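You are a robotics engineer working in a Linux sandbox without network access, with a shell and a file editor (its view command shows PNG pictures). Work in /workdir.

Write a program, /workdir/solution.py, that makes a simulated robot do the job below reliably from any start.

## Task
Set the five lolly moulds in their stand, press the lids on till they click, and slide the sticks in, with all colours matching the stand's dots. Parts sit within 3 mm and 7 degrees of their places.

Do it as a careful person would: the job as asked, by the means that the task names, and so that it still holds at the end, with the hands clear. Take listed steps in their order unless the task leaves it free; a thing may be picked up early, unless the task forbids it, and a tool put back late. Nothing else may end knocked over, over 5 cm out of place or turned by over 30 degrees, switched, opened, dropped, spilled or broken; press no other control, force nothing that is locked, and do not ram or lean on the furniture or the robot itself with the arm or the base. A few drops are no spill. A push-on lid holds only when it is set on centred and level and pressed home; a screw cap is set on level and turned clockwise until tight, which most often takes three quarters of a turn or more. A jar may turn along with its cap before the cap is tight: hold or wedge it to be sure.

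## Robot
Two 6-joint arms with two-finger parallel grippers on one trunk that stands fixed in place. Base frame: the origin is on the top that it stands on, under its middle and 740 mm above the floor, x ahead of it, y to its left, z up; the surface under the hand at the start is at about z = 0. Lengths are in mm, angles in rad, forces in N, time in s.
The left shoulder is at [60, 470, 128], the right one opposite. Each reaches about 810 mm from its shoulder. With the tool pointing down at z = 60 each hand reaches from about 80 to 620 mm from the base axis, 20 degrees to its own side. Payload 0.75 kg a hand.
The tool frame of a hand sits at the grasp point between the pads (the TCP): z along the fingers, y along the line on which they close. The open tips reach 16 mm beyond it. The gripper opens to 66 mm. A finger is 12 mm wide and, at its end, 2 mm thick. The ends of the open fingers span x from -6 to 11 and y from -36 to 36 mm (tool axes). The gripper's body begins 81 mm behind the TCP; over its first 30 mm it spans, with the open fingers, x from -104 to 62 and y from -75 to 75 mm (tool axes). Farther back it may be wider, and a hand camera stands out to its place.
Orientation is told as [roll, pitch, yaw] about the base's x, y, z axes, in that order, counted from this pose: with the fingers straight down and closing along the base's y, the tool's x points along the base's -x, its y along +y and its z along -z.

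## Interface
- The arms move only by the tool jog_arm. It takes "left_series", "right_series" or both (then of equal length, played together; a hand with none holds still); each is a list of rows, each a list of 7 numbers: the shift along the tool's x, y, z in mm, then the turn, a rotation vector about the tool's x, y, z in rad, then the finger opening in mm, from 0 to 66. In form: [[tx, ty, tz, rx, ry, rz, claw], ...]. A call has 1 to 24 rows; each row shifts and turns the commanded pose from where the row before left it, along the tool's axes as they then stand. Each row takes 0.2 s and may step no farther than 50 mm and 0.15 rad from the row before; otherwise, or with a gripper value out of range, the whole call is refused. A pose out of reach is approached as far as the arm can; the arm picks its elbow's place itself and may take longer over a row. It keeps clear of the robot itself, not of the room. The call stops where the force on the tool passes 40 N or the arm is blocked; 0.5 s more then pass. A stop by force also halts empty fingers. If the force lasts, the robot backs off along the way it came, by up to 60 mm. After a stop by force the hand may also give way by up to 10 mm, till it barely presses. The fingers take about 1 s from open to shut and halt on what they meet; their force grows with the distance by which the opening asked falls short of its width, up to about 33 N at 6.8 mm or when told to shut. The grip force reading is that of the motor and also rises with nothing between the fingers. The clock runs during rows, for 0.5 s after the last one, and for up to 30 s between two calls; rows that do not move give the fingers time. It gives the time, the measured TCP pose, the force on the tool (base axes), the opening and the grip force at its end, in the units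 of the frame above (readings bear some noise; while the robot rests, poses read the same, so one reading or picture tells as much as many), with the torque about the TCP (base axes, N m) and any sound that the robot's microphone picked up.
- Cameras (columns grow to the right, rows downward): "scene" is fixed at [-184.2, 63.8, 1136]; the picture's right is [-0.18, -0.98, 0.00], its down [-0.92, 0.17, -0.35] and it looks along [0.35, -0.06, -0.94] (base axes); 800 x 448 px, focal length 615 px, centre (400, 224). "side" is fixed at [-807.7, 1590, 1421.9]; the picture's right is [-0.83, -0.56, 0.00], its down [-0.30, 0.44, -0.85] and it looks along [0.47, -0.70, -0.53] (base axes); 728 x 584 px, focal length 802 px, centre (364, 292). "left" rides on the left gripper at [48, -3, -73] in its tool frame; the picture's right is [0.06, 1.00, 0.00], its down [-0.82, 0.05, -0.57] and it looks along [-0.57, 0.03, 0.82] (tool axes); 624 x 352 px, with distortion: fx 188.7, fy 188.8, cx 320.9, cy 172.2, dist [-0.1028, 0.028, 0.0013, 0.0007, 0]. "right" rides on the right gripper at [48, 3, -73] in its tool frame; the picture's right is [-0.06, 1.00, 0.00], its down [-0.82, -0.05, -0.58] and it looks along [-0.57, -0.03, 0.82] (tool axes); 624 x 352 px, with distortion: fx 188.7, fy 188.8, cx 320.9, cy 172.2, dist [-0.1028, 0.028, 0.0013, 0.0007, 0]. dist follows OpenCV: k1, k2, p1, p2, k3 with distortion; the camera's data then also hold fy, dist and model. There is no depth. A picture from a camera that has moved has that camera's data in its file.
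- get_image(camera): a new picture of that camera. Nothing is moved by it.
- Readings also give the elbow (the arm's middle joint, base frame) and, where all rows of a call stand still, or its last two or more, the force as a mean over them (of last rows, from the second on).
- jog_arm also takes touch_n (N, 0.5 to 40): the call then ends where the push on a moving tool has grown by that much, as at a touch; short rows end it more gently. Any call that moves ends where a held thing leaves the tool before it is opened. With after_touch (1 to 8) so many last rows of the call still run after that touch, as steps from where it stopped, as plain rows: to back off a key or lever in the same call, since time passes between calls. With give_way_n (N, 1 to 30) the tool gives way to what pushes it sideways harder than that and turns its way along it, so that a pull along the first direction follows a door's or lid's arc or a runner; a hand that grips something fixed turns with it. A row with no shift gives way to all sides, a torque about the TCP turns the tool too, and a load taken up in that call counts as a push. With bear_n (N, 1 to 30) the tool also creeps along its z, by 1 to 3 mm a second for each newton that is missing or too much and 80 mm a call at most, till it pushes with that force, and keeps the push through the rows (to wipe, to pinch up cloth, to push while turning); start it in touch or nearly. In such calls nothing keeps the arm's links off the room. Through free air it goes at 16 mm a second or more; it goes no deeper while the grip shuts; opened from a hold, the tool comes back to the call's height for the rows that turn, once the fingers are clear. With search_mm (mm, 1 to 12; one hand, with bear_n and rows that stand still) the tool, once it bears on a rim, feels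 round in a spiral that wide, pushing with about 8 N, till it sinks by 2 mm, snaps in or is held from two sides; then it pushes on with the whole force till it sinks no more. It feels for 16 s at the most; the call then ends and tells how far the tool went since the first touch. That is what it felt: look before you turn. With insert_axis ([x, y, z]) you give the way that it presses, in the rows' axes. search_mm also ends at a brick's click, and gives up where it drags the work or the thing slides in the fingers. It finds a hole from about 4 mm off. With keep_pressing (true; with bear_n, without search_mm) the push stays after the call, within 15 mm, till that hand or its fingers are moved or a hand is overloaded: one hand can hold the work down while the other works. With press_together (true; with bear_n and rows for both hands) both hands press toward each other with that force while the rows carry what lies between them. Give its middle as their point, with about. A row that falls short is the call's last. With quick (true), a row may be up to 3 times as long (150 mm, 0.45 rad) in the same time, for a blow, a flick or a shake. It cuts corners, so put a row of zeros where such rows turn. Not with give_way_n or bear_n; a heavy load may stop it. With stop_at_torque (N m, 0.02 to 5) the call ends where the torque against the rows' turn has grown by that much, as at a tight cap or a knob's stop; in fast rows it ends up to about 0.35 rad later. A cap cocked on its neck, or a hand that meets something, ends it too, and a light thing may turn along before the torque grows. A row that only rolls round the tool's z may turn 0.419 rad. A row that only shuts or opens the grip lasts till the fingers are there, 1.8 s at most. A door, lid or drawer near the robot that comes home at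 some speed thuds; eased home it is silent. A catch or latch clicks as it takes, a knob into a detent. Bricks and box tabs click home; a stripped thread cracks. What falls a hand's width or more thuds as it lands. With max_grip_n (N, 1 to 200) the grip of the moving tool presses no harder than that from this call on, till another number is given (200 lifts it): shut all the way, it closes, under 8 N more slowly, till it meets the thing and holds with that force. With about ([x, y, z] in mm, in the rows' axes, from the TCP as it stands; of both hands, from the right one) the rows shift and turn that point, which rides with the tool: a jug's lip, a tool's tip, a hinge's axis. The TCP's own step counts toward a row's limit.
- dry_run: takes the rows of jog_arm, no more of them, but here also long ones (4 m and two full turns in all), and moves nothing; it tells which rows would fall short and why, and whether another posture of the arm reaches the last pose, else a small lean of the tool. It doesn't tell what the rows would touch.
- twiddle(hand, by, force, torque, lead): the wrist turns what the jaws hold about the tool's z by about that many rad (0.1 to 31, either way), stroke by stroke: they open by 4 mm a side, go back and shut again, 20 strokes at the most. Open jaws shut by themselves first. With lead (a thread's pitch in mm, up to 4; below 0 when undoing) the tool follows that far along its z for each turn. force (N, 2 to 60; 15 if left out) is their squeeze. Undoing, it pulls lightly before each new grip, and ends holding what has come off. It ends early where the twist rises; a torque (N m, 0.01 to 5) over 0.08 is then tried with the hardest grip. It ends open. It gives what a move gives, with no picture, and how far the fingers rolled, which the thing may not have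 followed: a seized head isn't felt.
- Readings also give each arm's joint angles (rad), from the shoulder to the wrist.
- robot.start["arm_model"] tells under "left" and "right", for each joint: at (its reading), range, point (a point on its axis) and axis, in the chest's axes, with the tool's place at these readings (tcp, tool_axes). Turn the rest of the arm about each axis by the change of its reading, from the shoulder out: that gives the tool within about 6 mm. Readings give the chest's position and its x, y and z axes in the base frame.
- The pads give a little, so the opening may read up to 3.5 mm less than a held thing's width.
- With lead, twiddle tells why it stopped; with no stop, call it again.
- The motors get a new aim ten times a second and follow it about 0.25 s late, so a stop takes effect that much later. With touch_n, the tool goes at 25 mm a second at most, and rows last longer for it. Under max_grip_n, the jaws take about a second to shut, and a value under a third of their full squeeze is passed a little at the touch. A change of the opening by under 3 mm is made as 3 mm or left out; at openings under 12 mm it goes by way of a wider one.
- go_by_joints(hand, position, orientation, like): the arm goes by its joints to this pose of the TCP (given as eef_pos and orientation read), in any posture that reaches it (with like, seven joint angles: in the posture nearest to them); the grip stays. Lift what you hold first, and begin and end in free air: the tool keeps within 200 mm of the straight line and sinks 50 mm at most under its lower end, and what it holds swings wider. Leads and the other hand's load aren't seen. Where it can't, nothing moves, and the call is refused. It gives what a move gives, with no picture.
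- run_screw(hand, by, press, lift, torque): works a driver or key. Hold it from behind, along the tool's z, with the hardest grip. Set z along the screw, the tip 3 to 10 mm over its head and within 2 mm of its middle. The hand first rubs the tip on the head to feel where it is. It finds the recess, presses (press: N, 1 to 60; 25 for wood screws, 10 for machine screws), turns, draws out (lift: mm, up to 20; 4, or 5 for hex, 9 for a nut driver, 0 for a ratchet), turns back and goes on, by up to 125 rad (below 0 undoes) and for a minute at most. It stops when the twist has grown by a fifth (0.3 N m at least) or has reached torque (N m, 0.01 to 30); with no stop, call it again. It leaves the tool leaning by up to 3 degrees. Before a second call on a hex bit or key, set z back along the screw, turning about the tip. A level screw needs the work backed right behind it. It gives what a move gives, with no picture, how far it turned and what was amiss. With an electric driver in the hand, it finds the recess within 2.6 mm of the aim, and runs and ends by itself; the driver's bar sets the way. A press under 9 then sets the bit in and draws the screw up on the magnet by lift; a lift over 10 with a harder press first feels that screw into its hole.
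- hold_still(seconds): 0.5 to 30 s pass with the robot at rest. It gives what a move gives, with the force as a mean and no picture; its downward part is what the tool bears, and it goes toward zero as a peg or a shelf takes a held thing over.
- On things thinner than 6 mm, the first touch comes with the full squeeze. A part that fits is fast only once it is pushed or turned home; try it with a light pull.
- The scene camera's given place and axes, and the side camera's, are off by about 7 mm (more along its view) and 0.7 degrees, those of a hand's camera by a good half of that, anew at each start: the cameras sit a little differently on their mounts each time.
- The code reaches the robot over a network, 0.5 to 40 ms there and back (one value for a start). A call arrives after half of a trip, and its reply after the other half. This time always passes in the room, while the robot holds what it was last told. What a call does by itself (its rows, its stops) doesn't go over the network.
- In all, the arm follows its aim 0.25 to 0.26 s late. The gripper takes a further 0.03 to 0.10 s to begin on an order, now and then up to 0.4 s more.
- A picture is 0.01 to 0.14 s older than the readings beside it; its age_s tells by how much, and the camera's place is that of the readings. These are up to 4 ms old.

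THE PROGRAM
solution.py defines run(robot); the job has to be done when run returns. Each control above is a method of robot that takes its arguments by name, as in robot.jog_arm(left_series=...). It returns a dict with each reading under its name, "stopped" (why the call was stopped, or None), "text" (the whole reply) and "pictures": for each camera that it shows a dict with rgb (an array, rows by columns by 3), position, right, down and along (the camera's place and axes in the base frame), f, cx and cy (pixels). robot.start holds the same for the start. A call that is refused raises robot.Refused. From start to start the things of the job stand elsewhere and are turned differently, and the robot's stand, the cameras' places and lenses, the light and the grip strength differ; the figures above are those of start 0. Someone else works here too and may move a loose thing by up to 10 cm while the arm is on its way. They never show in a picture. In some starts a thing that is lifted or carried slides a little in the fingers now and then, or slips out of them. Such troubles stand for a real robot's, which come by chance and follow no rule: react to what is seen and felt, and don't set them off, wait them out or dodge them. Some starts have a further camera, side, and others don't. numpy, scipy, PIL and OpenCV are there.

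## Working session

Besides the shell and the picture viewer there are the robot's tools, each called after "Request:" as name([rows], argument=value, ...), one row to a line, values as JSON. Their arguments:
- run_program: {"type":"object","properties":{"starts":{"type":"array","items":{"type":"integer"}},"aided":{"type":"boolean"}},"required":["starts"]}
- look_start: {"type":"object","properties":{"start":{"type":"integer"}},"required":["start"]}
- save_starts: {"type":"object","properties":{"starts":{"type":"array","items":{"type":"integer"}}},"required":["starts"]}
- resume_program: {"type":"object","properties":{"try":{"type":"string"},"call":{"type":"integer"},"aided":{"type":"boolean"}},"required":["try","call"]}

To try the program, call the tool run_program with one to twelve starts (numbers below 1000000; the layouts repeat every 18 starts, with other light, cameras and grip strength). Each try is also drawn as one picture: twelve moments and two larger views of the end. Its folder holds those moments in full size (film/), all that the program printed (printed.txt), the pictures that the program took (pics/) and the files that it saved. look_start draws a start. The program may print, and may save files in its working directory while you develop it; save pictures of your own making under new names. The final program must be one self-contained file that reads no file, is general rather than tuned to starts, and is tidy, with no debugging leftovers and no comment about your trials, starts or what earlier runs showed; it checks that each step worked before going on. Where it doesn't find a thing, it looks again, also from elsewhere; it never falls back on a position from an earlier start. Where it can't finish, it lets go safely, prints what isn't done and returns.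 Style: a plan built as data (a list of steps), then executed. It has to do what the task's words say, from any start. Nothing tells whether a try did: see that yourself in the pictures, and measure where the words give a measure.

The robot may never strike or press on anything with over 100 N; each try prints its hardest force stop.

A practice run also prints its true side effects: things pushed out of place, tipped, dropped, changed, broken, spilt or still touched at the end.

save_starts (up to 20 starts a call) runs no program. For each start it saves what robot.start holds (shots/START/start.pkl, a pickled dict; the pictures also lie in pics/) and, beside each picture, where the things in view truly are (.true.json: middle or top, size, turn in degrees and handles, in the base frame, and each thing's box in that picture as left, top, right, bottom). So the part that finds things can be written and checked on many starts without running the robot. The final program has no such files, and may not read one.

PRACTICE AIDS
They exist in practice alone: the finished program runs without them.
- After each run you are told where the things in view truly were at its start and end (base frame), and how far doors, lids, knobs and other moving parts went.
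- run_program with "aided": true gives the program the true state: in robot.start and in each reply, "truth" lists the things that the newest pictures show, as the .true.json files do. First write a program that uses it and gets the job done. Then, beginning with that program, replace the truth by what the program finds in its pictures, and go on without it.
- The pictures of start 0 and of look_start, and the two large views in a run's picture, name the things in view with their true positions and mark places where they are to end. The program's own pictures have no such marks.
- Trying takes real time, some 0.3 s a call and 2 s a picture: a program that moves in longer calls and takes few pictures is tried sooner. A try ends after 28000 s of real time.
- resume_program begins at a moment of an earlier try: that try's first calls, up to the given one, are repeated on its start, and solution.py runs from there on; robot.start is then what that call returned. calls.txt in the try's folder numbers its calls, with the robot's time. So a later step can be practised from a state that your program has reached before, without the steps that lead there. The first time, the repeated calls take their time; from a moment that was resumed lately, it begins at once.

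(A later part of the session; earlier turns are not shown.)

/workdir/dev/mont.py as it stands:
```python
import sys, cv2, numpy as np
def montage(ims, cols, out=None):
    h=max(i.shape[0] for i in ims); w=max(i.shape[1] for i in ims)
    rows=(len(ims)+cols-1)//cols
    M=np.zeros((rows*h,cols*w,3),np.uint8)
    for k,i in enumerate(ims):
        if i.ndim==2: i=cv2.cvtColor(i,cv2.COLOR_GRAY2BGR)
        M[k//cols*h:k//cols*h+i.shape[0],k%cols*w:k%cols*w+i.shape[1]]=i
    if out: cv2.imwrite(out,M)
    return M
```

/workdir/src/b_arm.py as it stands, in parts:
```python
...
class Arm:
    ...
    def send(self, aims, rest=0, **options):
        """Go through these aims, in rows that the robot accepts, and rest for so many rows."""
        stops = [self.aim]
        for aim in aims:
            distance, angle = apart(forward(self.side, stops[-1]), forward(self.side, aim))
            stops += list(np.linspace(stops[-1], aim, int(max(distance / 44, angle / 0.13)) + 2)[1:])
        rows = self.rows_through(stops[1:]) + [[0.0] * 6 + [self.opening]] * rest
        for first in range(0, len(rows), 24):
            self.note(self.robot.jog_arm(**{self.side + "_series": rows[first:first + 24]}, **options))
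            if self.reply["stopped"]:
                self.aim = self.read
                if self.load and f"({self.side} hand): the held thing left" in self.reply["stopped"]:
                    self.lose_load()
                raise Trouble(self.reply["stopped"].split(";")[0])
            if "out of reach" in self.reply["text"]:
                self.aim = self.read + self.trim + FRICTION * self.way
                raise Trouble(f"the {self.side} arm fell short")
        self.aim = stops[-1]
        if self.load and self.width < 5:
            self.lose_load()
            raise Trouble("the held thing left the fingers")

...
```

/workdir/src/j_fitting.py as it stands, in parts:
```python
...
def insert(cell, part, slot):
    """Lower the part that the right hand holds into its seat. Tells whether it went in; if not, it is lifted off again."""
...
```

```bash
cd /workdir; for r in 23 24; do grep "DROP\|TROUBLE\|ckpt set\|ckpt slide\|look_closely" runs/022_start$r/log.txt | grep -v "left the fingers" | awk '!(/look_closely/ && seen[$1]++)' | sed -e "s/Trouble(//" -e "s/'set_lid', 'place', //" | cut -c1-165 | grep -A100 "ckpt set lid 1"; echo; done
```

```text
499 == ckpt set lid 1 on its mould t=595
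504 TROUBLE set lid 1 on its mould 'the red lid is not where it was') ['fetch', 'pick', 'locate']
525 fit look_closely red m 0.98 n 353 [0.0 0.0 0.0 | 0.2 -0.9 -0.0] at [ 532.7 -537.9   17. ]
539 DROP red lid right at [ 537. -425.  208.]
563 fit look_closely red m 0.93 n 354 [0.1 0.0 -0.0 | 0.5 -0.7 0.0] at [ 476.2 -405.3   17.1]
664 TROUBLE press lid 1 till it clicks 'the red lid did not click') ['press_lid']
713 TROUBLE press lid 1 till it clicks 'the red lid did not click') ['press_lid']
762 TROUBLE press lid 1 till it clicks 'the red lid did not click') ['press_lid']
811 TROUBLE press lid 1 till it clicks 'the red lid did not click') ['press_lid']
825 == ckpt set lid 2 on its mould t=1237
838 DROP orange lid right at [ 390. -163.  130.]
871 fit look_closely orange m 0.94 n 591 [-0.0 -0.0 0.0 | 0.0 0.1 -0.0] at [ 450.3 -241.    -0.2]
900 == ckpt set lid 3 on its mould t=1329
914 DROP yellow lid right at [ 362. -216.  119.]
930 TROUBLE set lid 3 on its mould 'the right arm is held up') ['<genexpr>', 'insert', 'settle1', 'settle']
947 TROUBLE set lid 3 on its mould 'the yellow lid is not seen in the fingers') ['<genexpr>', 'insert', 'look_at_hold']
964 TROUBLE set lid 3 on its mould 'the yellow lid is not seen in the fingers') ['<genexpr>', 'insert', 'look_at_hold']
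979 TROUBLE set lid 3 on its mould 'the yellow lid is not seen in the fingers') ['<genexpr>', 'insert', 'look_at_hold']
993 == ckpt set lid 4 on its mould t=1463
1004 DROP green lid right at [ 257. -181.  157.]
1028 fit look_closely green m 0.91 n 543 [-0.0 0.0 -0.0 | 0.2 -0.0 0.0] at [ 254.3 -174.7   -0.7]
1097 TROUBLE set lid 4 on its mould 'the green lid is not in its seat') ['set_lid', 'place']
1127 fit look_closely green m 0.74 n 549 [-0.7 -2.3 0.5 | -15.1 2.0 0.2] at [ 361.4 -265.3   94.6]
1194 == ckpt set lid 5 on its mould t=1715
1207 DROP blue lid right at [ 333. -562.   89.]
1232 fit look_closely blue m 0.91 n 319 [0.0 -0.0 -0.0 | -0.1 0.0 0.0] at [ 331.5 -561.6   17.4]
1321 TROUBLE press lid 5 till it clicks 'the blue lid did not click') ['press_lid']
1354 TROUBLE press lid 5 till it clicks 'stopped in row 5 (right hand): the force on the tool passed its limit at 44 N (the readings are from after the stop)') ['pre
1386 TROUBLE press lid 5 till it clicks 'the blue lid did not click') ['press_lid']
1425 TROUBLE press lid 5 till it clicks 'the blue lid did not click') ['press_lid']
1439 == ckpt slide stick 2 in t=2088
1451 DROP orange stick right at [ 415. -413.  169.]
1475 fit look_closely orange m 0.95 n 422 [-0.1 0.1 0.1 | -0.7 -0.0 -0.0] at [ 487.6 -422.1    6.5]
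1475 TROUBLE slide stick 2 in 'there is no way to grip the orange stick') ['slide_stick', 'place', 'fetch', 'pick', 'choose_grip']
1481 TROUBLE slide stick 2 in 'there is no way to grip the orange stick') ['slide_stick', 'place', 'fetch', 'pick', 'choose_grip']
1485 TROUBLE slide stick 2 in 'there is no way to grip the orange stick') ['slide_stick', 'place', 'fetch', 'pick', 'choose_grip']
1489 == ckpt slide stick 4 in t=2139
1502 DROP green stick right at [ 362. -268.  209.]

700 == ckpt set lid 1 on its mould t=957
714 DROP red lid right at [ 383. -119.  130.]
749 fit look_closely red m 0.95 n 330 [0.1 -0.0 0.0 | -0.1 -2.5 0.2] at [452.4   1.8  15.9]
821 TROUBLE press lid 1 till it clicks 'the red lid did not click') ['press_lid']
872 TROUBLE press lid 1 till it clicks 'the red lid did not click') ['press_lid']
933 TROUBLE press lid 1 till it clicks 'the red lid did not click') ['press_lid']
983 TROUBLE press lid 1 till it clicks 'the red lid did not click') ['press_lid']
999 == ckpt set lid 2 on its mould t=1518
1017 DROP orange lid right at [ 352. -168.  126.]
1048 TROUBLE set lid 2 on its mould 'the orange lid is not in its seat') ['set_lid', 'place']
1106 fit look_closely orange m 0.00 n 0 [0.7 -2.9 0.7 | -4.4 -1.3 -0.7] at [ 497.4 -405.    18.1]
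1146 fit look_closely orange m 0.64 n 211 [2.4 -1.4 -11.7 | -0.8 -4.1 -0.2] at [ 487.3 -470.3   66.2]
1204 fit look_closely orange m 0.46 n 189 [1.9 -1.2 2.5 | -8.5 -7.9 -0.6] at [ 494.4 -476.5   82.9]
1226 fit look_closely orange m 0.68 n 221 [1.1 2.0 -12.0 | -1.1 -1.3 -0.4] at [ 487.1 -461.6   66.3]
1226 TROUBLE set lid 2 on its mould 'there is no way to grip the orange lid') ['fetch', 'pick', 'choose_grip']
1232 TROUBLE set lid 2 on its mould 'there is no way to grip the orange lid') ['fetch', 'pick', 'choose_grip']
1236 TROUBLE set lid 2 on its mould 'there is no way to grip the orange lid') ['fetch', 'pick', 'choose_grip']
1240 == ckpt set lid 3 on its mould t=1784
1251 DROP yellow lid right at [ 325. -228.  165.]
1284 fit look_closely yellow m 0.95 n 541 [0.0 -0.0 0.0 | -0.3 0.1 -0.1] at [ 226.6 -358.5    0.2]
1312 == ckpt set lid 4 on its mould t=1858
1319 TROUBLE set lid 4 on its mould 'the right arm is held up') ['fetch', 'pick', 'settle1', 'settle']
1337 TROUBLE set lid 4 on its mould 'the right arm is held up') ['fetch', 'pick', 'settle1', 'settle', 'nudge', 'learn']
1357 TROUBLE set lid 4 on its mould 'the right arm is held up') ['fetch', 'pick', 'settle1', 'settle', 'nudge', 'learn']
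1378 DROP green lid right at [ 439. -225.  157.]
1387 == ckpt set lid 5 on its mould t=1941
1397 DROP blue lid right at [ 473. -288.   65.]
1421 fit look_closely blue m 0.95 n 340 [-0.1 0.1 0.0 | 0.5 0.6 -0.1] at [ 472.3 -284.8   16.2]
1508 TROUBLE press lid 5 till it clicks 'the blue lid did not click') ['press_lid']
1543 TROUBLE press lid 5 till it clicks 'stopped in row 5 (right hand): the force on the tool passed its limit at 44 N (the readings are from after the stop)') ['pre
1569 TROUBLE press lid 5 till it clicks 'stopped in row 5 (right hand): the force on the tool passed its limit at 44 N (the readings are from after the stop)') ['pre
1591 TROUBLE press lid 5 till it clicks 'stopped in row 5 (right hand): the force on the tool passed its limit at 40 N (the readings are from after the stop)') ['pre
1598 == ckpt slide stick 3 in t=2300
1612 DROP yellow stick right at [ 355. -221.  200.]
```

```bash
cd /workdir && python3 - <<'EOF'
import sys,glob,cv2,os
sys.path.insert(0,'/workdir/dev')
from mont import montage
def pick(run,a,b,names):
    F=sorted(glob.glob(f'/workdir/runs/{run}/fits/*.jpg')); seen=set(); G=[]
    for f in F:
        x=os.path.basename(f); key=(x[:4],x.split('_',2)[2])
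        if a<=int(x[:4])<=b and any(n in x for n in names) and key not in seen: seen.add(key); G.append(f)
    return G
N=('look_closely','locate.','measure_hold','hand_over','locate_seated')
G=pick('022_start23',525,665,N)[:15]+pick('022_start23',1232,1322,N)[:15]
montage([cv2.resize(cv2.imread(f),(250,250)) for f in G],6,'/workdir/v/a.png')
EOF
```

```text
(no output)
```

View /workdir/v/a.png

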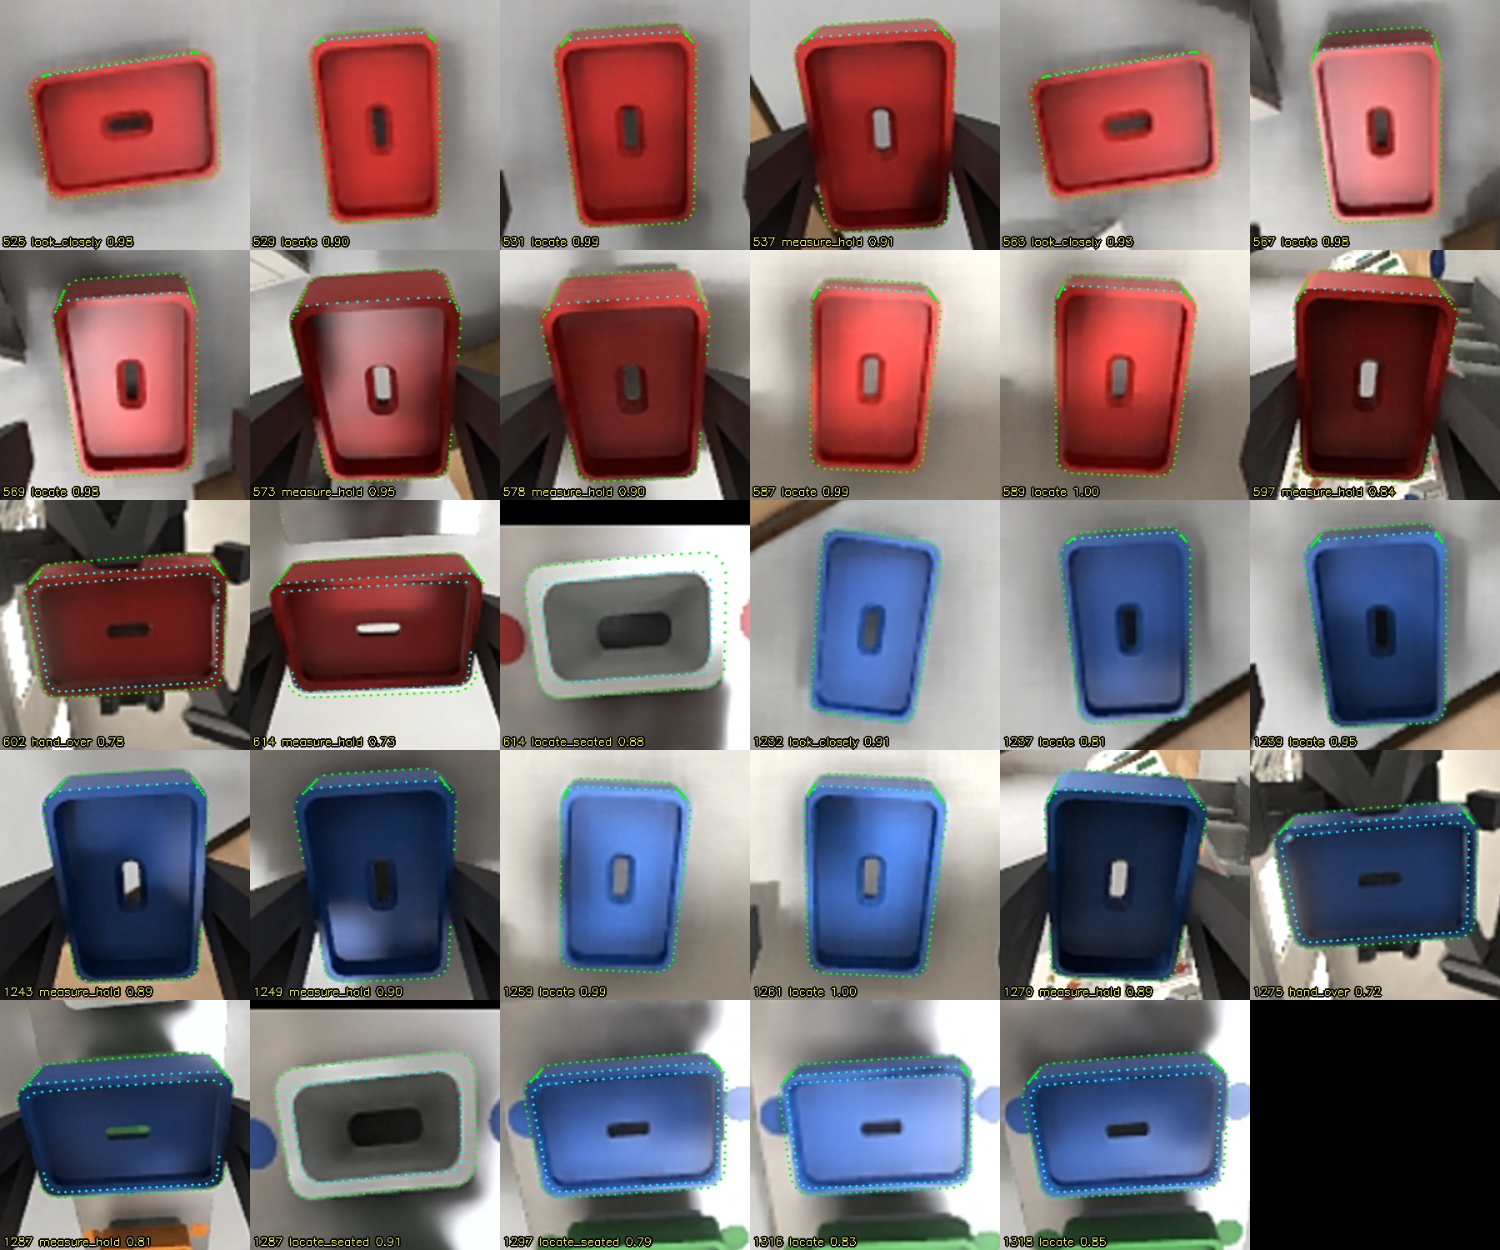

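```bash
cd /workdir; wc -l src/*.py; cat src/a_geometry.py src/b_arm.py
```

```text
   97 src/a_geometry.py
  217 src/b_arm.py
  173 src/c_shapes.py
  196 src/d_vision.py
  105 src/e_stand.py
  122 src/f_finding.py
  102 src/g_room.py
  144 src/h_job.py
  313 src/i_handling.py
  207 src/j_fitting.py
   50 src/z_run.py
 1726 total
"""Lolly set: seat five moulds in their stand, press the lids on, slide the sticks in.

Each arm first learns its joint offsets and its camera's mount from the stand's dots. The left hand
lifts each lying mould and passes it to the right hand, which does all the fitting. Parts are located
by fitting their outlines to the hand cameras' pictures: on the table, in the fingers and in place.
Lengths are in mm and angles in rad; a pose is a 4 x 4 matrix.
"""
from collections import Counter, namedtuple
from contextlib import suppress
from dataclasses import dataclass
from itertools import combinations, product

import cv2
import numpy as np
from scipy.optimize import least_squares, linear_sum_assignment
from scipy.spatial.transform import Rotation


class Trouble(Exception):
    """A step did not work out."""


# ---------------------------------------------------------------- poses

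def rx(a):
    c, s = np.cos(a), np.sin(a)
    return np.array([[1, 0, 0], [0, c, -s], [0, s, c]])


def ry(a):
    c, s = np.cos(a), np.sin(a)
    return np.array([[c, 0, s], [0, 1, 0], [-s, 0, c]])


def rz(a):
    c, s = np.cos(a), np.sin(a)
    return np.array([[c, -s, 0], [s, c, 0], [0, 0, 1]])


def pose(place=(0, 0, 0), turn=np.eye(3)):
    T = np.eye(4)
    T[:3, :3], T[:3, 3] = turn, place
    return T


def shift(x=0.0, y=0.0, z=0.0):
    return pose((x, y, z))


def turned(turn):
    return pose((0, 0, 0), turn)


def inv(T):
    return pose(-T[:3, :3].T @ T[:3, 3], T[:3, :3].T)


def apply(T, points):
    return np.asarray(points, float) @ T[:3, :3].T + T[:3, 3]


def to_vector(T):
    return np.r_[T[:3, 3], Rotation.from_matrix(T[:3, :3]).as_rotvec()]


def from_vector(v):
    return pose(v[:3], Rotation.from_rotvec(v[3:6]).as_matrix())


def norm(v):
    return np.linalg.norm(v, axis=-1)


def unit(v):
    return v / np.maximum(norm(v), 1e-9)[..., None]


def apart(A, B):
    """Distance and angle between two poses."""
    v = to_vector(inv(A) @ B)
    return norm(v[:3]), norm(v[3:])


def blend(A, B, share):
    return A @ from_vector(to_vector(inv(A) @ B) * share)


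def heading(v):
    return np.arctan2(v[1], v[0])


DOWN = np.diag([-1.0, 1.0, -1.0])
HALF_TURN = turned(rz(np.pi))


def hand_down(x, y, z, yaw=0.0, pitch=0.0, roll=0.0):
    return pose((x, y, z), rz(yaw) @ ry(pitch) @ rx(roll) @ DOWN)


# ---------------------------------------------------------------- the arms

MIRROR = {"right": 1, "left": -1}
SHOULDER = np.array([60.0, -470.0, 128.0])
UPPER_ARM, FOREARM, HAND = np.array([60.0, 0.0, 300.0]), 300.0, 199.7
LOWEST = np.array([-3.05, -1.81, 0.04, -3.05, -1.83, -3.05])
HIGHEST = np.array([3.05, 1.22, 3.10, 3.05, 2.19, 3.05])
FRICTION = np.array([0.006, 0.011, 0.0095, 0.004, 0.003, 0.006])   # by how much a moving joint trails its aim
SAG = np.array([0.0, 0.016, 0.009, 0.0, -0.001, 0.0])              # by how much it hangs below its aim
OPEN = 66.0


def shoulder(side):
    return SHOULDER * [1, MIRROR[side], 1]


def forward(side, q):
    s = MIRROR[side]
    R = rz(s * q[0]) @ ry(q[1])
    place = shoulder(side) + R @ UPPER_ARM
    R = R @ ry(q[2])
    place = place + FOREARM * R[:, 2]
    R = R @ rz(s * q[3]) @ ry(q[4]) @ rz(s * q[5])
    return pose(place + HAND * R[:, 2], R)


def inverse(side, T):
    """Joint angles for a tool pose, elbow up and wrist bent down; None where it is out of reach."""
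    s = MIRROR[side]
    wrist = T[:3, 3] - HAND * T[:3, 2] - shoulder(side)
    out, upper, crook = np.hypot(*wrist[:2]), norm(UPPER_ARM), np.arctan2(UPPER_ARM[0], UPPER_ARM[2])
    cosine = (wrist @ wrist - upper ** 2 - FOREARM ** 2) / (2 * upper * FOREARM)
    if abs(cosine) > 1:
        return None
    bend = np.arccos(cosine)
    lift = np.arctan2(out, wrist[2]) - np.arctan2(FOREARM * np.sin(bend), upper + FOREARM * cosine) - crook
    W = (rz(heading(wrist)) @ ry(lift + bend + crook)).T @ T[:3, :3]
    return np.array([s * heading(wrist), lift, bend + crook, s * np.arctan2(W[1, 2], W[0, 2]),
                     np.arccos(np.clip(W[2, 2], -1, 1)), s * np.arctan2(W[2, 1], -W[2, 0])])


def jacobian(side, q, point=(0, 0, 0)):
    """How a point of the tool moves and turns (base axes) with each joint."""
    T = forward(side, q)
    columns = []
    for step in np.eye(6) * 1e-5:
        N = forward(side, q + step)
        spin = N[:3, :3] @ T[:3, :3].T
        columns.append(np.r_[apply(N, point) - apply(T, point), spin[2, 1], spin[0, 2], spin[1, 0]] / 1e-5)
    return np.array(columns).T


def read_tool(reply, side):
    roll, pitch, yaw = reply[side + "_orientation"]
    return hand_down(*reply[side + "_eef_pos"], yaw, pitch, roll)


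def read_camera(picture):
    axes = np.c_[picture["right"], picture["down"], picture["along"]]
    return pose(picture["position"], Rotation.from_matrix(axes).as_matrix())


class Arm:
    """One arm. It is told true poses, and makes up for its joints' offsets, sag and friction."""

    def __init__(self, robot, side):
        self.robot, self.side = robot, side
        self.offsets = np.zeros(6)                  # true joint angles less the read ones
        self.given_mount = inv(read_tool(robot.start, side)) @ read_camera(robot.start["pictures"][side])
        self.mount = self.given_mount               # the camera's true pose on the tool
        self.read_bias = np.zeros(6)                # joint angles by the pictures' data less those by the readings
        self.trim, self.way = -SAG, np.zeros(6)     # mean aim less reading; which way each joint last went
        self.opening, self.heard, self.load = OPEN, "", None
        self.white = np.ones(3)
        self.note(robot.start)
        self.aim = self.read + self.trim

    @property
    def joints(self):
        return self.read + self.offsets

    @property
    def tool(self):
        return forward(self.side, self.joints)

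    def note(self, reply):
        read = inverse(self.side, read_tool(reply, self.side))
        if read is None or reply[self.side + "_joint angles"][3] < 0.45:
            read = np.delete(reply[self.side + "_joint angles"], 2)
        self.read = read + self.read_bias
        self.width, self.grip_force = reply[self.side + "_width"], reply[self.side + "_grip_force"]
        self.heard += str(reply.get("heard") or "")
        self.reply = reply

    def solve(self, T, margin=0.05):
        """True joint angles for a tool pose, or None if they are not well within the arm's range."""
        q = inverse(self.side, T)
        if q is None or q[2] < 0.4 or q[4] < 0.25:
            return None
        read = q - self.offsets
        return q if np.all(read > LOWEST + margin) and np.all(read < HIGHEST - margin) else None

    def reset_aim(self):
        """Aim at where the arm is, by a call that takes its aim whole instead of as a step."""
        aim = np.clip(self.read - SAG, LOWEST, HIGHEST)
        aim[2] = max(aim[2], 0.35)
        T = forward(self.side, aim)
        self.note(self.robot.go_by_joints(
            hand=self.side, position=T[:3, 3].tolist(), like=np.insert(aim, 2, 0.0).tolist(),
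            orientation=Rotation.from_matrix(T[:3, :3] @ DOWN).as_euler("xyz").tolist()))
        self.aim, self.trim, self.way = aim, -SAG, np.zeros(6)

    def rows_through(self, aims):
        poses = [forward(self.side, aim) for aim in [self.aim, *aims]]
        return [to_vector(inv(A) @ B).tolist() + [self.opening] for A, B in zip(poses, poses[1:])]

    def can_follow(self, path, then=()):
        """Whether the arm can go along these true joint angles, and `then` to each of some more, without meeting the robot's body."""
        stops = [*path[::-1][::len(path) // (23 - len(then)) + 1][::-1], *then]
        rows = self.rows_through([q - self.offsets + self.trim for q in stops])
        return not rows or "fall short" not in self.robot.dry_run(**{self.side + "_series": rows})["text"]

    def send(self, aims, rest=0, **options):
        """Go through these aims, in rows that the robot accepts, and rest for so many rows."""
        stops = [self.aim]
        for aim in aims:
            distance, angle = apart(forward(self.side, stops[-1]), forward(self.side, aim))
            stops += list(np.linspace(stops[-1], aim, int(max(distance / 44, angle / 0.13)) + 2)[1:])
        rows = self.rows_through(stops[1:]) + [[0.0] * 6 + [self.opening]] * rest
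        for first in range(0, len(rows), 24):
            self.note(self.robot.jog_arm(**{self.side + "_series": rows[first:first + 24]}, **options))
            if self.reply["stopped"]:
                self.aim = self.read
                if self.load and f"({self.side} hand): the held thing left" in self.reply["stopped"]:
                    self.lose_load()
                raise Trouble(self.reply["stopped"].split(";")[0])
            if "out of reach" in self.reply["text"]:
                self.aim = self.read + self.trim + FRICTION * self.way
                raise Trouble(f"the {self.side} arm fell short")
        self.aim = stops[-1]
        if self.load and self.width < 5:
            self.lose_load()
            raise Trouble("the held thing left the fingers")

    def lose_load(self):
        part, grip = self.load
        part.pose, part.lost, self.load = self.tool @ grip, True, None

    def learn(self, before):
        """In free air, what is left between aim and reading tells how far the joints that moved hang below their aim."""
        lead = self.aim - self.read
        trim = np.where(np.abs(self.read - before) > 0.0015, 0.3 * self.trim + 0.7 * (lead - FRICTION * self.way), self.trim)
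        trim = np.clip(trim, lead - FRICTION, lead + FRICTION)
        if np.abs(trim + SAG).max() > 0.06:
            raise Trouble(f"the {self.side} arm is held up")
        self.trim = trim

    def follow(self, path, rest=0, free=True):
        """Go through these true joint angles; `free` if nothing is to be touched."""
        aims, before, last = [], self.read, self.joints
        for q in path:
            moves = np.abs(q - last) > 0.0012
            self.way, last = np.where(moves, np.sign(q - last), self.way), np.where(moves, q, last)
            aims.append(q - self.offsets + self.trim + FRICTION * self.way)
        self.send(aims, rest)
        if free:
            self.learn(before)

    def line_to(self, T, pace=30.0):
        distance, angle = apart(self.tool, T)
        count = int(max(distance / pace, angle * 350 / pace)) + 1
        path = [inverse(self.side, blend(self.tool, T, k / count)) for k in range(1, count + 1)]
        if any(q is None for q in path) or np.abs(np.diff([self.joints] + path, axis=0)).max() > 1:
            raise Trouble(f"the {self.side} arm cannot go straight there")
        return path

    def move(self, T, pace=30.0, rest=0, free=True):
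        self.follow(self.line_to(T, pace), rest, free)

    def settle(self, T, within=1.0, point=(0, 0, 0), tries=6):
        """Bring a point of the tool to its place. The light wrist joints take up what the heavy ones stick short of."""
        for _ in range(tries):
            miss = np.r_[apply(T, point) - apply(self.tool, point),
                         Rotation.from_matrix(T[:3, :3] @ self.tool[:3, :3].T).as_rotvec()]
            if norm(miss[:3] @ T[:3, :3] * [1, 1, 0.5]) < within and norm(miss[3:]) < 0.008 + 0.008 * within:
                return
            if norm(miss[:3]) > 14:
                raise Trouble(f"the {self.side} arm is held up")
            J = jacobian(self.side, self.joints, point)
            step = np.linalg.lstsq(J, miss, rcond=None)[0]
            loose = np.abs(step) > [0.003, 0.004, 0.004, 0, 0, 0]
            weights = np.array([1, 1, 0.3, 40, 40, 40])
            step = np.zeros(6)
            step[loose] = np.linalg.lstsq(J[:, loose] * weights[:, None], miss * weights, rcond=None)[0]
            self.nudge(step)

    def nudge(self, step):
        """Move the joints by small steps, each from the edge of its friction."""
        go = np.abs(step) > 0.0008
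        self.way = np.where(go, np.sign(step), self.way)
        before = self.read
        self.send([np.where(go, self.read + step + self.trim + FRICTION * self.way, self.aim)])
        self.learn(before)

    def grip(self, opening, **options):
        self.opening = float(min(opening, OPEN))
        self.send([], rest=1, **options)

    def look(self):
        picture = self.robot.get_image(camera=self.side)["pictures"][self.side]
        read = inverse(self.side, read_camera(picture) @ inv(self.given_mount))
        if read is not None and np.abs(read - self.read).max() < 0.02:
            self.read_bias = self.read_bias + 0.6 * (read - self.read)
            self.read = read
        return View(picture, self)
```

```bash
cd /workdir; cat src/c_shapes.py src/d_vision.py
```

```text
# ---------------------------------------------------------------- shapes
# A part's x runs along its width, its y along its thickness and its z up, as it stands in the stand.

Ring = namedtuple("Ring", "half_x half_y radius z")
Edges = namedtuple("Edges", "points tangents outward outer")


def ring_points(ring, counts):
    """Points round a rounded rectangle, counter-clockwise, with their outward normals."""
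    n_x, n_y, n_corner = counts
    core = np.array([ring.half_x, ring.half_y]) - ring.radius
    bend = (np.arange(n_corner) + 0.5) / n_corner * np.pi / 2
    along_x, along_y = (np.arange(n_x) + 0.5) / n_x, (np.arange(n_y) + 0.5) / n_y
    angle = np.r_[np.zeros(n_y), bend, np.full(n_x, np.pi / 2), bend + np.pi / 2]
    x = np.r_[np.ones(n_y + n_corner), 1 - 2 * along_x, -np.ones(n_corner)]
    y = np.r_[2 * along_y - 1, np.ones(n_x + 2 * n_corner)]
    normals = np.c_[np.cos(angle), np.sin(angle), 0 * angle]
    half = np.c_[x * core[0], y * core[1], 0 * x] + ring.radius * normals
    return np.r_[half, -half] + [0, 0, ring.z], np.r_[normals, -normals]


def ring_counts(ring, step):
    return (int(round(2 * (ring.half_x - ring.radius) / step)), int(round(2 * (ring.half_y - ring.radius) / step)),
            max(2, int(round(1.6 * ring.radius / step))))


def round_about(normals):
    return np.c_[-normals[:, 1], normals[:, 0], 0 * normals[:, 0]]


class Loft:
    """The convex solid between two rings."""

    def __init__(self, low, high, step=2.0):
        self.low, self.high, self.step = Ring(*low), Ring(*high), step
        counts = ring_counts(self.high, step)
        self.bottom, self.normals = ring_points(self.low, counts)
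        self.top, _ = ring_points(self.high, counts)
        self.tangents = round_about(self.normals)
        self.sides = unit(np.cross(self.tangents, self.top - self.bottom))
        self.bounds = np.array([f(np.r_[self.bottom, self.top], axis=0) for f in (np.min, np.max)])

    def depth(self, points):
        """How deep points lie inside; below 0 outside."""
        low, high = np.array(self.low), np.array(self.high)
        share = np.clip((points[..., 2:] - low[3]) / (high[3] - low[3]), 0, 1)
        ring = low[:3] + share * (high - low)[:3]
        over = np.abs(points[..., :2]) - ring[..., :2] + ring[..., 2:]
        across = ring[..., 2] - norm(np.maximum(over, 0)) - np.minimum(over.max(-1), 0)
        return np.minimum(across, np.minimum(points[..., 2] - low[3], high[3] - points[..., 2]))

    def edges(self, eye):
        facing = np.einsum("ij,ij->i", unit(eye - self.top), self.sides)
        found = []
        for points, up in ((self.bottom, -1), (self.top, 1)):
            cap = up * (eye[2] - points[0, 2]) > 0
            seen = (facing > 0) | cap
            outward = self.sides + [0, 0, up]
            found.append(Edges(points[seen], self.tangents[seen], outward[seen], ((facing > 0) != cap)[seen]))
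        count = max(2, int((self.high.z - self.low.z) / self.step))
        share = ((np.arange(count) + 0.5) / count)[:, None]
        for i in np.nonzero((facing > 0) != (np.roll(facing, -1) > 0))[0]:
            j = (i + 1) % len(facing)
            mix = facing[i] / (facing[i] - facing[j])
            a, b, side = (v[i] + mix * (v[j] - v[i]) for v in (self.bottom, self.top, self.sides))
            found.append(Edges(a + share * (b - a), np.tile(unit(b - a), (count, 1)), np.tile(side, (count, 1)),
                               np.ones(count, bool)))
        return found


class Pebble(Loft):
    """A block with all its edges rounded, so that only its outline shows."""

    def __init__(self, half_x, half_y, radius, low, high):
        super().__init__((half_x, half_y, radius, low), (half_x, half_y, radius, high))
        self.radius = radius
        self.core = Loft(*[(half_x - radius, half_y - radius, 0.2, z) for z in (low + radius, high - radius)], step=1.5)

    def edges(self, eye):
        points, tangents, outward, outer = map(np.concatenate, zip(*self.core.edges(eye)))
        aside = unit(np.cross(tangents, points - eye))
        aside *= np.sign(np.sum(aside * outward, 1))[:, None]
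        return [Edges(*(column[outer] for column in (points + self.radius * aside, tangents, aside, outer)))]


class Mark:
    """A ring on a face that looks up: a dot, or the brim of a hollow. `within` is a brim that it is seen through."""

    def __init__(self, ring, at=(0, 0), step=2.0, within=None):
        self.ring, self.within = Ring(*ring), within and Loft(within[:3] + (within[3] - 1,), within[:3] + (within[3] + 1,))
        points, self.normals = ring_points(self.ring, ring_counts(self.ring, step))
        self.points = points + [*at, 0]

    def edges(self, eye):
        seen = np.full(len(self.points), eye[2] > self.ring.z + 1)
        if self.within and seen.any():
            share = (self.within.low.z + 1 - self.ring.z) / (eye[2] - self.ring.z)
            seen = self.within.depth(self.points + share * (eye - self.points)) > 0.5
        return [Edges(self.points[seen], round_about(self.normals[seen]), self.normals[seen], np.zeros(seen.sum(), bool))]


class Shape:
    def __init__(self, solids, marks=()):
        self.solids, self.marks = list(solids), list(marks)

    def hides(self, points, eye, skip=None, margin=-0.2):
        """Which points lie behind this shape as seen from the eye."""
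        hidden, sight = np.zeros(len(points), bool), eye - points + 1e-9
        for solid in self.solids:
            if solid is not skip:
                ends = (solid.bounds[:, None] + np.array([-margin, margin])[:, None, None] - points) / sight
                first, last = np.maximum(ends.min(0).max(1), 0), np.minimum(ends.max(0).min(1), 1)
                near = first < last
                if near.any():
                    share = first[near, None] + np.linspace(0.04, 0.96, 9) * (last - first)[near, None]
                    hidden[near] |= solid.depth(points[near, None] + share[..., None] * sight[near, None]).max(1) > -margin
        return hidden

    def edges(self, eye):
        found = []
        for piece in self.solids + self.marks:
            mine = Edges(*map(np.concatenate, zip(*piece.edges(eye))))
            seen = ~self.hides(mine.points, eye, skip=piece) if piece in self.solids else slice(None)
            found.append([column[seen] for column in mine])
        return Edges(*map(np.concatenate, zip(*found)))


def box(xs, ys, zs):
    return np.array([xs, ys, zs], float).T


def box_points(corners, step=10.0):
    """Points on a box's faces."""
    lines = [np.linspace(a, b, int(np.ceil((b - a) / step)) + 1) for a, b in corners.T]
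    grid = np.stack(np.meshgrid(*lines, indexing="ij"), -1).reshape(-1, 3)
    return grid[((grid == corners[0]) | (grid == corners[1])).any(1)]


Kind = namedtuple("Kind", "name shape boxes")

MOULD_LENGTH, COLLAR = 85.0, 15.0      # a mould's origin is the middle of its mouth
MOULD = Kind("mould", Shape([Loft((23, 14, 5, -COLLAR), (23, 14, 5, 0)),
                             Loft((17, 8.8, 4, -MOULD_LENGTH), (21, 11.5, 4, -COLLAR))], [Mark((19.7, 10.6, 3, 0))]),
             [box((-23, 23), (-14, 14), (-COLLAR, 0)), box((-20, 20), (-11, 11), (-MOULD_LENGTH, -COLLAR))])

LID_HEIGHT, LID_FLOOR = 17.0, 10.0     # a lid's origin is the middle of its underside
LID = Kind("lid", Shape([Loft((26, 17, 5.5, 0), (26, 17, 5.5, LID_HEIGHT))], [Mark((23.9, 15, 3.8, LID_HEIGHT))]),
           [box((-26, 26), (-17, 17), (0, LID_HEIGHT))])

STICK_LENGTH, HANDLE = 103.0, 44.0     # a stick's origin is the middle of its top
STICK = Kind("stick", Shape([Pebble(10.05, 5.05, 2, -HANDLE, 0), Loft((5.1, 1.2, 0.2, 5 - STICK_LENGTH), (5.1, 1.2, 0.2, -HANDLE)),
                             Loft((3.1, 1.2, 0.2, -STICK_LENGTH), (5.1, 1.2, 0.2, 5 - STICK_LENGTH), 1.2)]),
             [box((-10.5, 10.5), (-5.5, 5.5), (-HANDLE, 0)), box((-5.5, 5.5), (-1.5, 1.5), (-STICK_LENGTH, -HANDLE))])

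STICK_TOP, HOLDER_TOP, STICK_PITCH = 109.0, 64.0, 34.0
HOLDER = Kind("stick holder", Shape([Loft((22, 83, 1, 0), (22, 83, 1, HOLDER_TOP), 5)]),
              [box((-22, 22), (-83, 83), (0, HOLDER_TOP))])

CARD = Kind("card", Shape([Loft((148.5, 210, 1, -1.5), (148.5, 210, 1, 0), 16)]),     # its z points out of its face
            [box((-149, 149), (-211, 211), (-60, 0)), box((-80, 70), (-211, 211), (-130, -60))])


@dataclass(eq=False)
class Thing:
    kind: Kind
    pose: np.ndarray
    colour: str = None
    lost: bool = False      # then the pose is where it was last known to be

    def __str__(self):
        return f"{self.colour or ''} {self.kind.name}".strip()


# ---------------------------------------------------------------- pictures

HUES = {"red": 0.0, "orange": 25.0, "yellow": 47.0, "green": 122.0, "blue": 220.0}
HUE_LIMITS = (-40.0, 11.0, 36.0, 75.0, 170.0, 260.0)
FINGER_OUTLINE = np.array([(-1, 0, 16), (9.5, 0, 16), (17.6, 18, -25), (23, 30, -33), (25, 140, -33), (-70, 140, -60),
                           (-70, 4, -60), (-21, 4.5, -48), (-14, 3, -25), (-1, 0, 16)])   # as the camera sees it, y from the pad


def name_hue(hue):
    index = np.searchsorted(HUE_LIMITS, (hue + 60) % 360 - 60) - 1
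    return list(HUES)[index] if 0 <= index < len(HUES) else None


def white_balance(pictures):
    """Gains that make the commonest near-grey tone of these pictures grey."""
    pixels = np.concatenate([p[:130:4, ::4].reshape(-1, 3) for p in pictures]).astype(float)
    pixels = np.log(pixels[(pixels.min(1) > 45) & (pixels.max(1) < 250)])
    tints, cast = pixels - pixels.mean(1, keepdims=True), np.zeros(3)
    for reach in (0.25, 0.15, 0.08, 0.05):
        near = norm(tints - cast) < reach
        cast = np.median(tints[near], axis=0) if near.any() else cast
    return np.exp(-cast)


class View:
    """A hand camera's picture, with where the camera truly was."""

    def __init__(self, picture, arm):
        self.raw, self.read, self.side, self.width = picture["rgb"], arm.read, arm.side, arm.width
        self.focal = np.array([picture["f"], picture.get("fy", picture["f"])])
        self.centre = np.array([picture["cx"], picture["cy"]]) - 0.5
        self.lens = np.array(picture.get("dist", np.zeros(5)), float)
        self.size = np.array(self.raw.shape[1::-1])
        self.grey = cv2.GaussianBlur(self.raw.min(2).astype(np.float32), (0, 0), 0.6)
        self.update(arm)

    def update(self, arm):
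        """Take over the arm's newest calibration."""
        self.tool = forward(self.side, self.read + arm.offsets)
        self.camera = self.tool @ arm.mount
        self.eye = self.camera[:3, 3]
        self.rgb = cv2.GaussianBlur(self.raw.astype(np.float32) * arm.white.astype(np.float32), (0, 0), 0.6)
        self.hue, _, self.value = cv2.split(cv2.cvtColor(self.rgb, cv2.COLOR_RGB2HSV))
        self.strength = (self.value - self.rgb.min(2)) / (self.value + 15)
        self.tints, self.clear = {}, np.ones(self.raw.shape[:2], np.uint8)
        outline = np.linspace(FINGER_OUTLINE[:-1], FINGER_OUTLINE[1:], 8, axis=1).reshape(-1, 3) + [0, self.width / 2, 0]
        for s in (1, -1):
            pixels = self.lens_map(apply(inv(arm.mount), outline * [1, s, 1]))
            cv2.fillPoly(self.clear, [np.round(pixels).astype(np.int32)], 0)
        self.clear[-22:] = 0
        self.clear = cv2.erode(self.clear, np.ones((5, 5), np.uint8), borderValue=0)

    def lens_map(self, points):
        xy = points[..., :2] / np.maximum(points[..., 2:], 1e-3)
        xy = xy * np.minimum(1, 2.8 / np.maximum(norm(xy), 1e-9))[..., None]
        x, y = xy[..., 0], xy[..., 1]
        k1, k2, p1, p2, k3 = self.lens
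        r2 = x * x + y * y
        gain = 1 + r2 * (k1 + r2 * (k2 + r2 * k3))
        bent = np.stack([x * gain + 2 * p1 * x * y + p2 * (r2 + 2 * x * x), y * gain + p1 * (r2 + 2 * y * y) + 2 * p2 * x * y], -1)
        return bent * self.focal + self.centre

    def project(self, points):
        return self.lens_map(apply(inv(self.camera), points))

    def rays(self, pixels):
        K = np.array([[self.focal[0], 0, self.centre[0]], [0, self.focal[1], self.centre[1]], [0, 0, 1]])
        xy = cv2.undistortPointsIter(np.asarray(pixels, float).reshape(-1, 1, 2), K, self.lens, None, None, (3, 40, 1e-7))
        return unit(np.c_[xy[:, 0], np.ones(len(xy))]) @ self.camera[:3, :3].T

    def at_height(self, pixels, z):
        rays = self.rays(pixels)
        return self.eye + rays * ((z - self.eye[2]) / np.minimum(rays[:, 2], -0.05))[:, None]

    def sample(self, image, pixels, how=cv2.INTER_LINEAR):
        flat = np.asarray(pixels, np.float32).reshape(-1, 2)
        padded = np.resize(flat, (-(-len(flat) // 1024) or 1, 1024, 2))
        values = cv2.remap(image, padded, None, how)
        return values.reshape(-1, *image.shape[2:])[:len(flat)].reshape(np.shape(pixels)[:-1] + image.shape[2:])

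    def shows(self, pixels):
        return self.sample(self.clear, pixels, cv2.INTER_NEAREST) > 0

    def tint(self, colour):
        """How much each pixel is of this colour, from 0 to 1. With no colour: how light and grey it is."""
        if colour not in self.tints:
            if colour is None:
                share = 3.5 * np.log(self.rgb.min(2) + 25) - 0.6 * np.log(261 - self.grey)
            else:
                index, hue = list(HUES).index(colour), (self.hue + 60) % 360 - 60
                inside = np.minimum(hue - HUE_LIMITS[index], HUE_LIMITS[index + 1] - hue)
                share = np.clip(0.7 + inside / 8, 0, 1) * np.clip((self.strength - 0.12) / 0.6, 0, 1)
            self.tints[colour] = share.astype(np.float32)
        return self.tints[colour]

    def sees(self, points, things, margin=1.2):
        """Which points lie in the picture, and behind neither the fingers nor these things."""
        seen = self.shows(self.project(points))
        for thing in things:
            to_own = inv(thing.pose)
            seen[seen] = ~thing.kind.shape.hides(apply(to_own, points[seen]), apply(to_own, self.eye), margin=margin)
        return seen

    def normals(self, edges, T):
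        """The edges' outward normals in the picture, and how many pixels of edge each stands for, up to one."""
        points = apply(T, edges.points)
        along, out = (self.project(points + 0.1 * v @ T[:3, :3].T) - self.project(points) for v in (edges.tangents, edges.outward))
        normals = unit(along[:, ::-1] * [1, -1])
        return normals * np.where(np.sum(normals * out, 1) < 0, -1, 1)[:, None], np.minimum(norm(along) * 20, 1)

    def outline(self, shape, T, behind=()):
        """The shape's edges that show, with their pixels, normals and weights."""
        edges = shape.edges(apply(inv(T), self.eye))
        seen = self.sees(apply(T, edges.points), behind)
        edges = Edges(*(column[seen] for column in edges))
        return edges, self.project(apply(T, edges.points)), *self.normals(edges, T)

    def find_edges(self, pixels, normals, reach, outer, tint):
        """How far along each normal the likeliest few edges lie, and how plain they are."""
        steps = np.arange(-np.ceil(reach) - 2, np.ceil(reach) + 2.1, 0.5)
        lines = pixels[:, None] + steps[None, :, None] * normals[:, None]
        profile = self.sample(self.rgb, lines, cv2.INTER_CUBIC)
        change = profile[:, 2:] - profile[:, :-2]
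        grey = change.mean(2, keepdims=True)
        slope = norm(grey + 1.8 * (change - grey))
        contrast = slope / (profile[:, 1:-1].mean(2) + 40)
        before, here, after = slope[:, 2:-4], slope[:, 3:-3], slope[:, 4:-2]
        plain = np.clip((contrast[:, 3:-3] - 0.015) / 0.07, 0, 1) * ((here >= before) & (here > after))
        plain *= self.shows(lines[:, 4:-4])
        if tint is not None:
            share = self.sample(tint, lines)
            drop = np.clip(2.5 * (share[:, :-8] - share[:, 8:]), 0.15, 1)
            plain *= np.where(outer[:, None], drop, np.clip(2 * (share[:, :-8] + share[:, 8:]), 0.15, 1))
        score = plain * (1 + np.minimum(contrast[:, 3:-3], 0.5)) * np.exp(-0.5 * (steps[4:-4] / reach) ** 2)
        best = (np.arange(len(pixels))[:, None], np.argsort(-score, axis=1)[:, :4])
        curve = np.minimum(before[best] - 2 * here[best] + after[best], -1e-6)
        return steps[4:-4][best[1]] + np.clip(0.25 * (before[best] - after[best]) / curve, -0.3, 0.3), plain[best]


Fit = namedtuple("Fit", "pose match count")


def best_step(slopes, gaps, plains, weights, done, draws):
    """The step, in units of the leeway, that lays the outline on most of the edges found, and the share that it meets.

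    It starts from no step and from `draws` random handfuls of edges, and narrows these down while it refines them.
    """
    def solve(trust):
        normal = (slopes.T * trust.sum(2)[:, None]) @ slopes + np.eye(6)
        return np.linalg.solve(normal, ((trust * gaps).sum(2) @ slopes - done)[..., None])[..., 0]

    odds = weights[:, None] * plains
    drawn = np.random.default_rng(0).random((draws, *odds.shape)) < 5 * odds / (odds.sum() + 1e-9)
    steps = np.r_[np.zeros((1, 6)), solve(drawn)]
    for scale, keep in ((3.0, 40), (2.0, 16), (1.5, 8), (1.2, 4), (1.0, 1), (1.0, 1)):
        trust = odds / (1 + ((gaps - (steps @ slopes.T)[..., None]) / scale) ** 2) ** 2
        merits = trust.max(2).sum(1) / weights.sum() - 0.006 * norm(steps + done) ** 2
        trust = trust[np.argsort(-merits)[:keep]]
        steps = solve(trust * (trust == trust.max(2, keepdims=True)))
    met = np.minimum(2 * plains, 1) * (np.abs(gaps - (slopes @ steps[0])[:, None]) < 1.0)
    return steps[0], weights @ met.max(1) / weights.sum()


def fit(shape, guess, views, leeway, reach, colour=None, behind=(), frame=None):
    """Fit a shape's edges to pictures, seeking them at first within `reach` mm of the guess.

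    `leeway` is how far the pose may be from `guess`, along and about the axes of `frame` (its own if not given).
    The result tells the share of the edges that were found, and their number. White on white counts half.
    """
    frame = guess if frame is None else frame
    leeway = np.maximum(leeway, 1e-5)
    placed = lambda change: frame @ from_vector(change * leeway) @ inv(frame) @ guess
    change = np.zeros(6)
    for within, draws in ((reach, 400), (0.7 * reach, 300), (2, 0), (1, 0)):
        T, found, washed_out = placed(change), [], 0.0
        for view in views:
            edges, pixels, normals, weights = view.outline(shape, T, behind)
            if len(pixels):
                span = np.clip(within * view.focal[0] / norm(apply(T, edges.points.mean(0)) - view.eye), 1.6, 24)
                moved = [view.project(apply(placed(change + step), edges.points)) for step in np.eye(6) * 0.01]
                slopes = np.stack([np.sum((there - pixels) * normals, 1) for there in moved], 1) * 100
                found.append((slopes, *view.find_edges(pixels, normals, span, edges.outer, colour and view.tint(colour)), weights))
                blank = np.min([view.sample(view.grey, pixels + side * normals) for side in (-2, 0, 2)], axis=0) > 246
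                washed_out += weights @ (blank & (found[-1][2].max(1) < 0.2)) if colour is None else 0
        if not found:
            return Fit(T, 0.0, 0)
        slopes, gaps, plains, weights = map(np.concatenate, zip(*found))
        step, match = best_step(slopes, gaps, plains, weights, change, draws)
        change = change + step
    return Fit(from_vector(to_vector(placed(change))), match + 0.5 * washed_out / weights.sum(), weights.sum())


def leeway(across, up=0.0, turn=0.0, lean=0.0):
    return np.array([across, across, up, lean, lean, turn])
```

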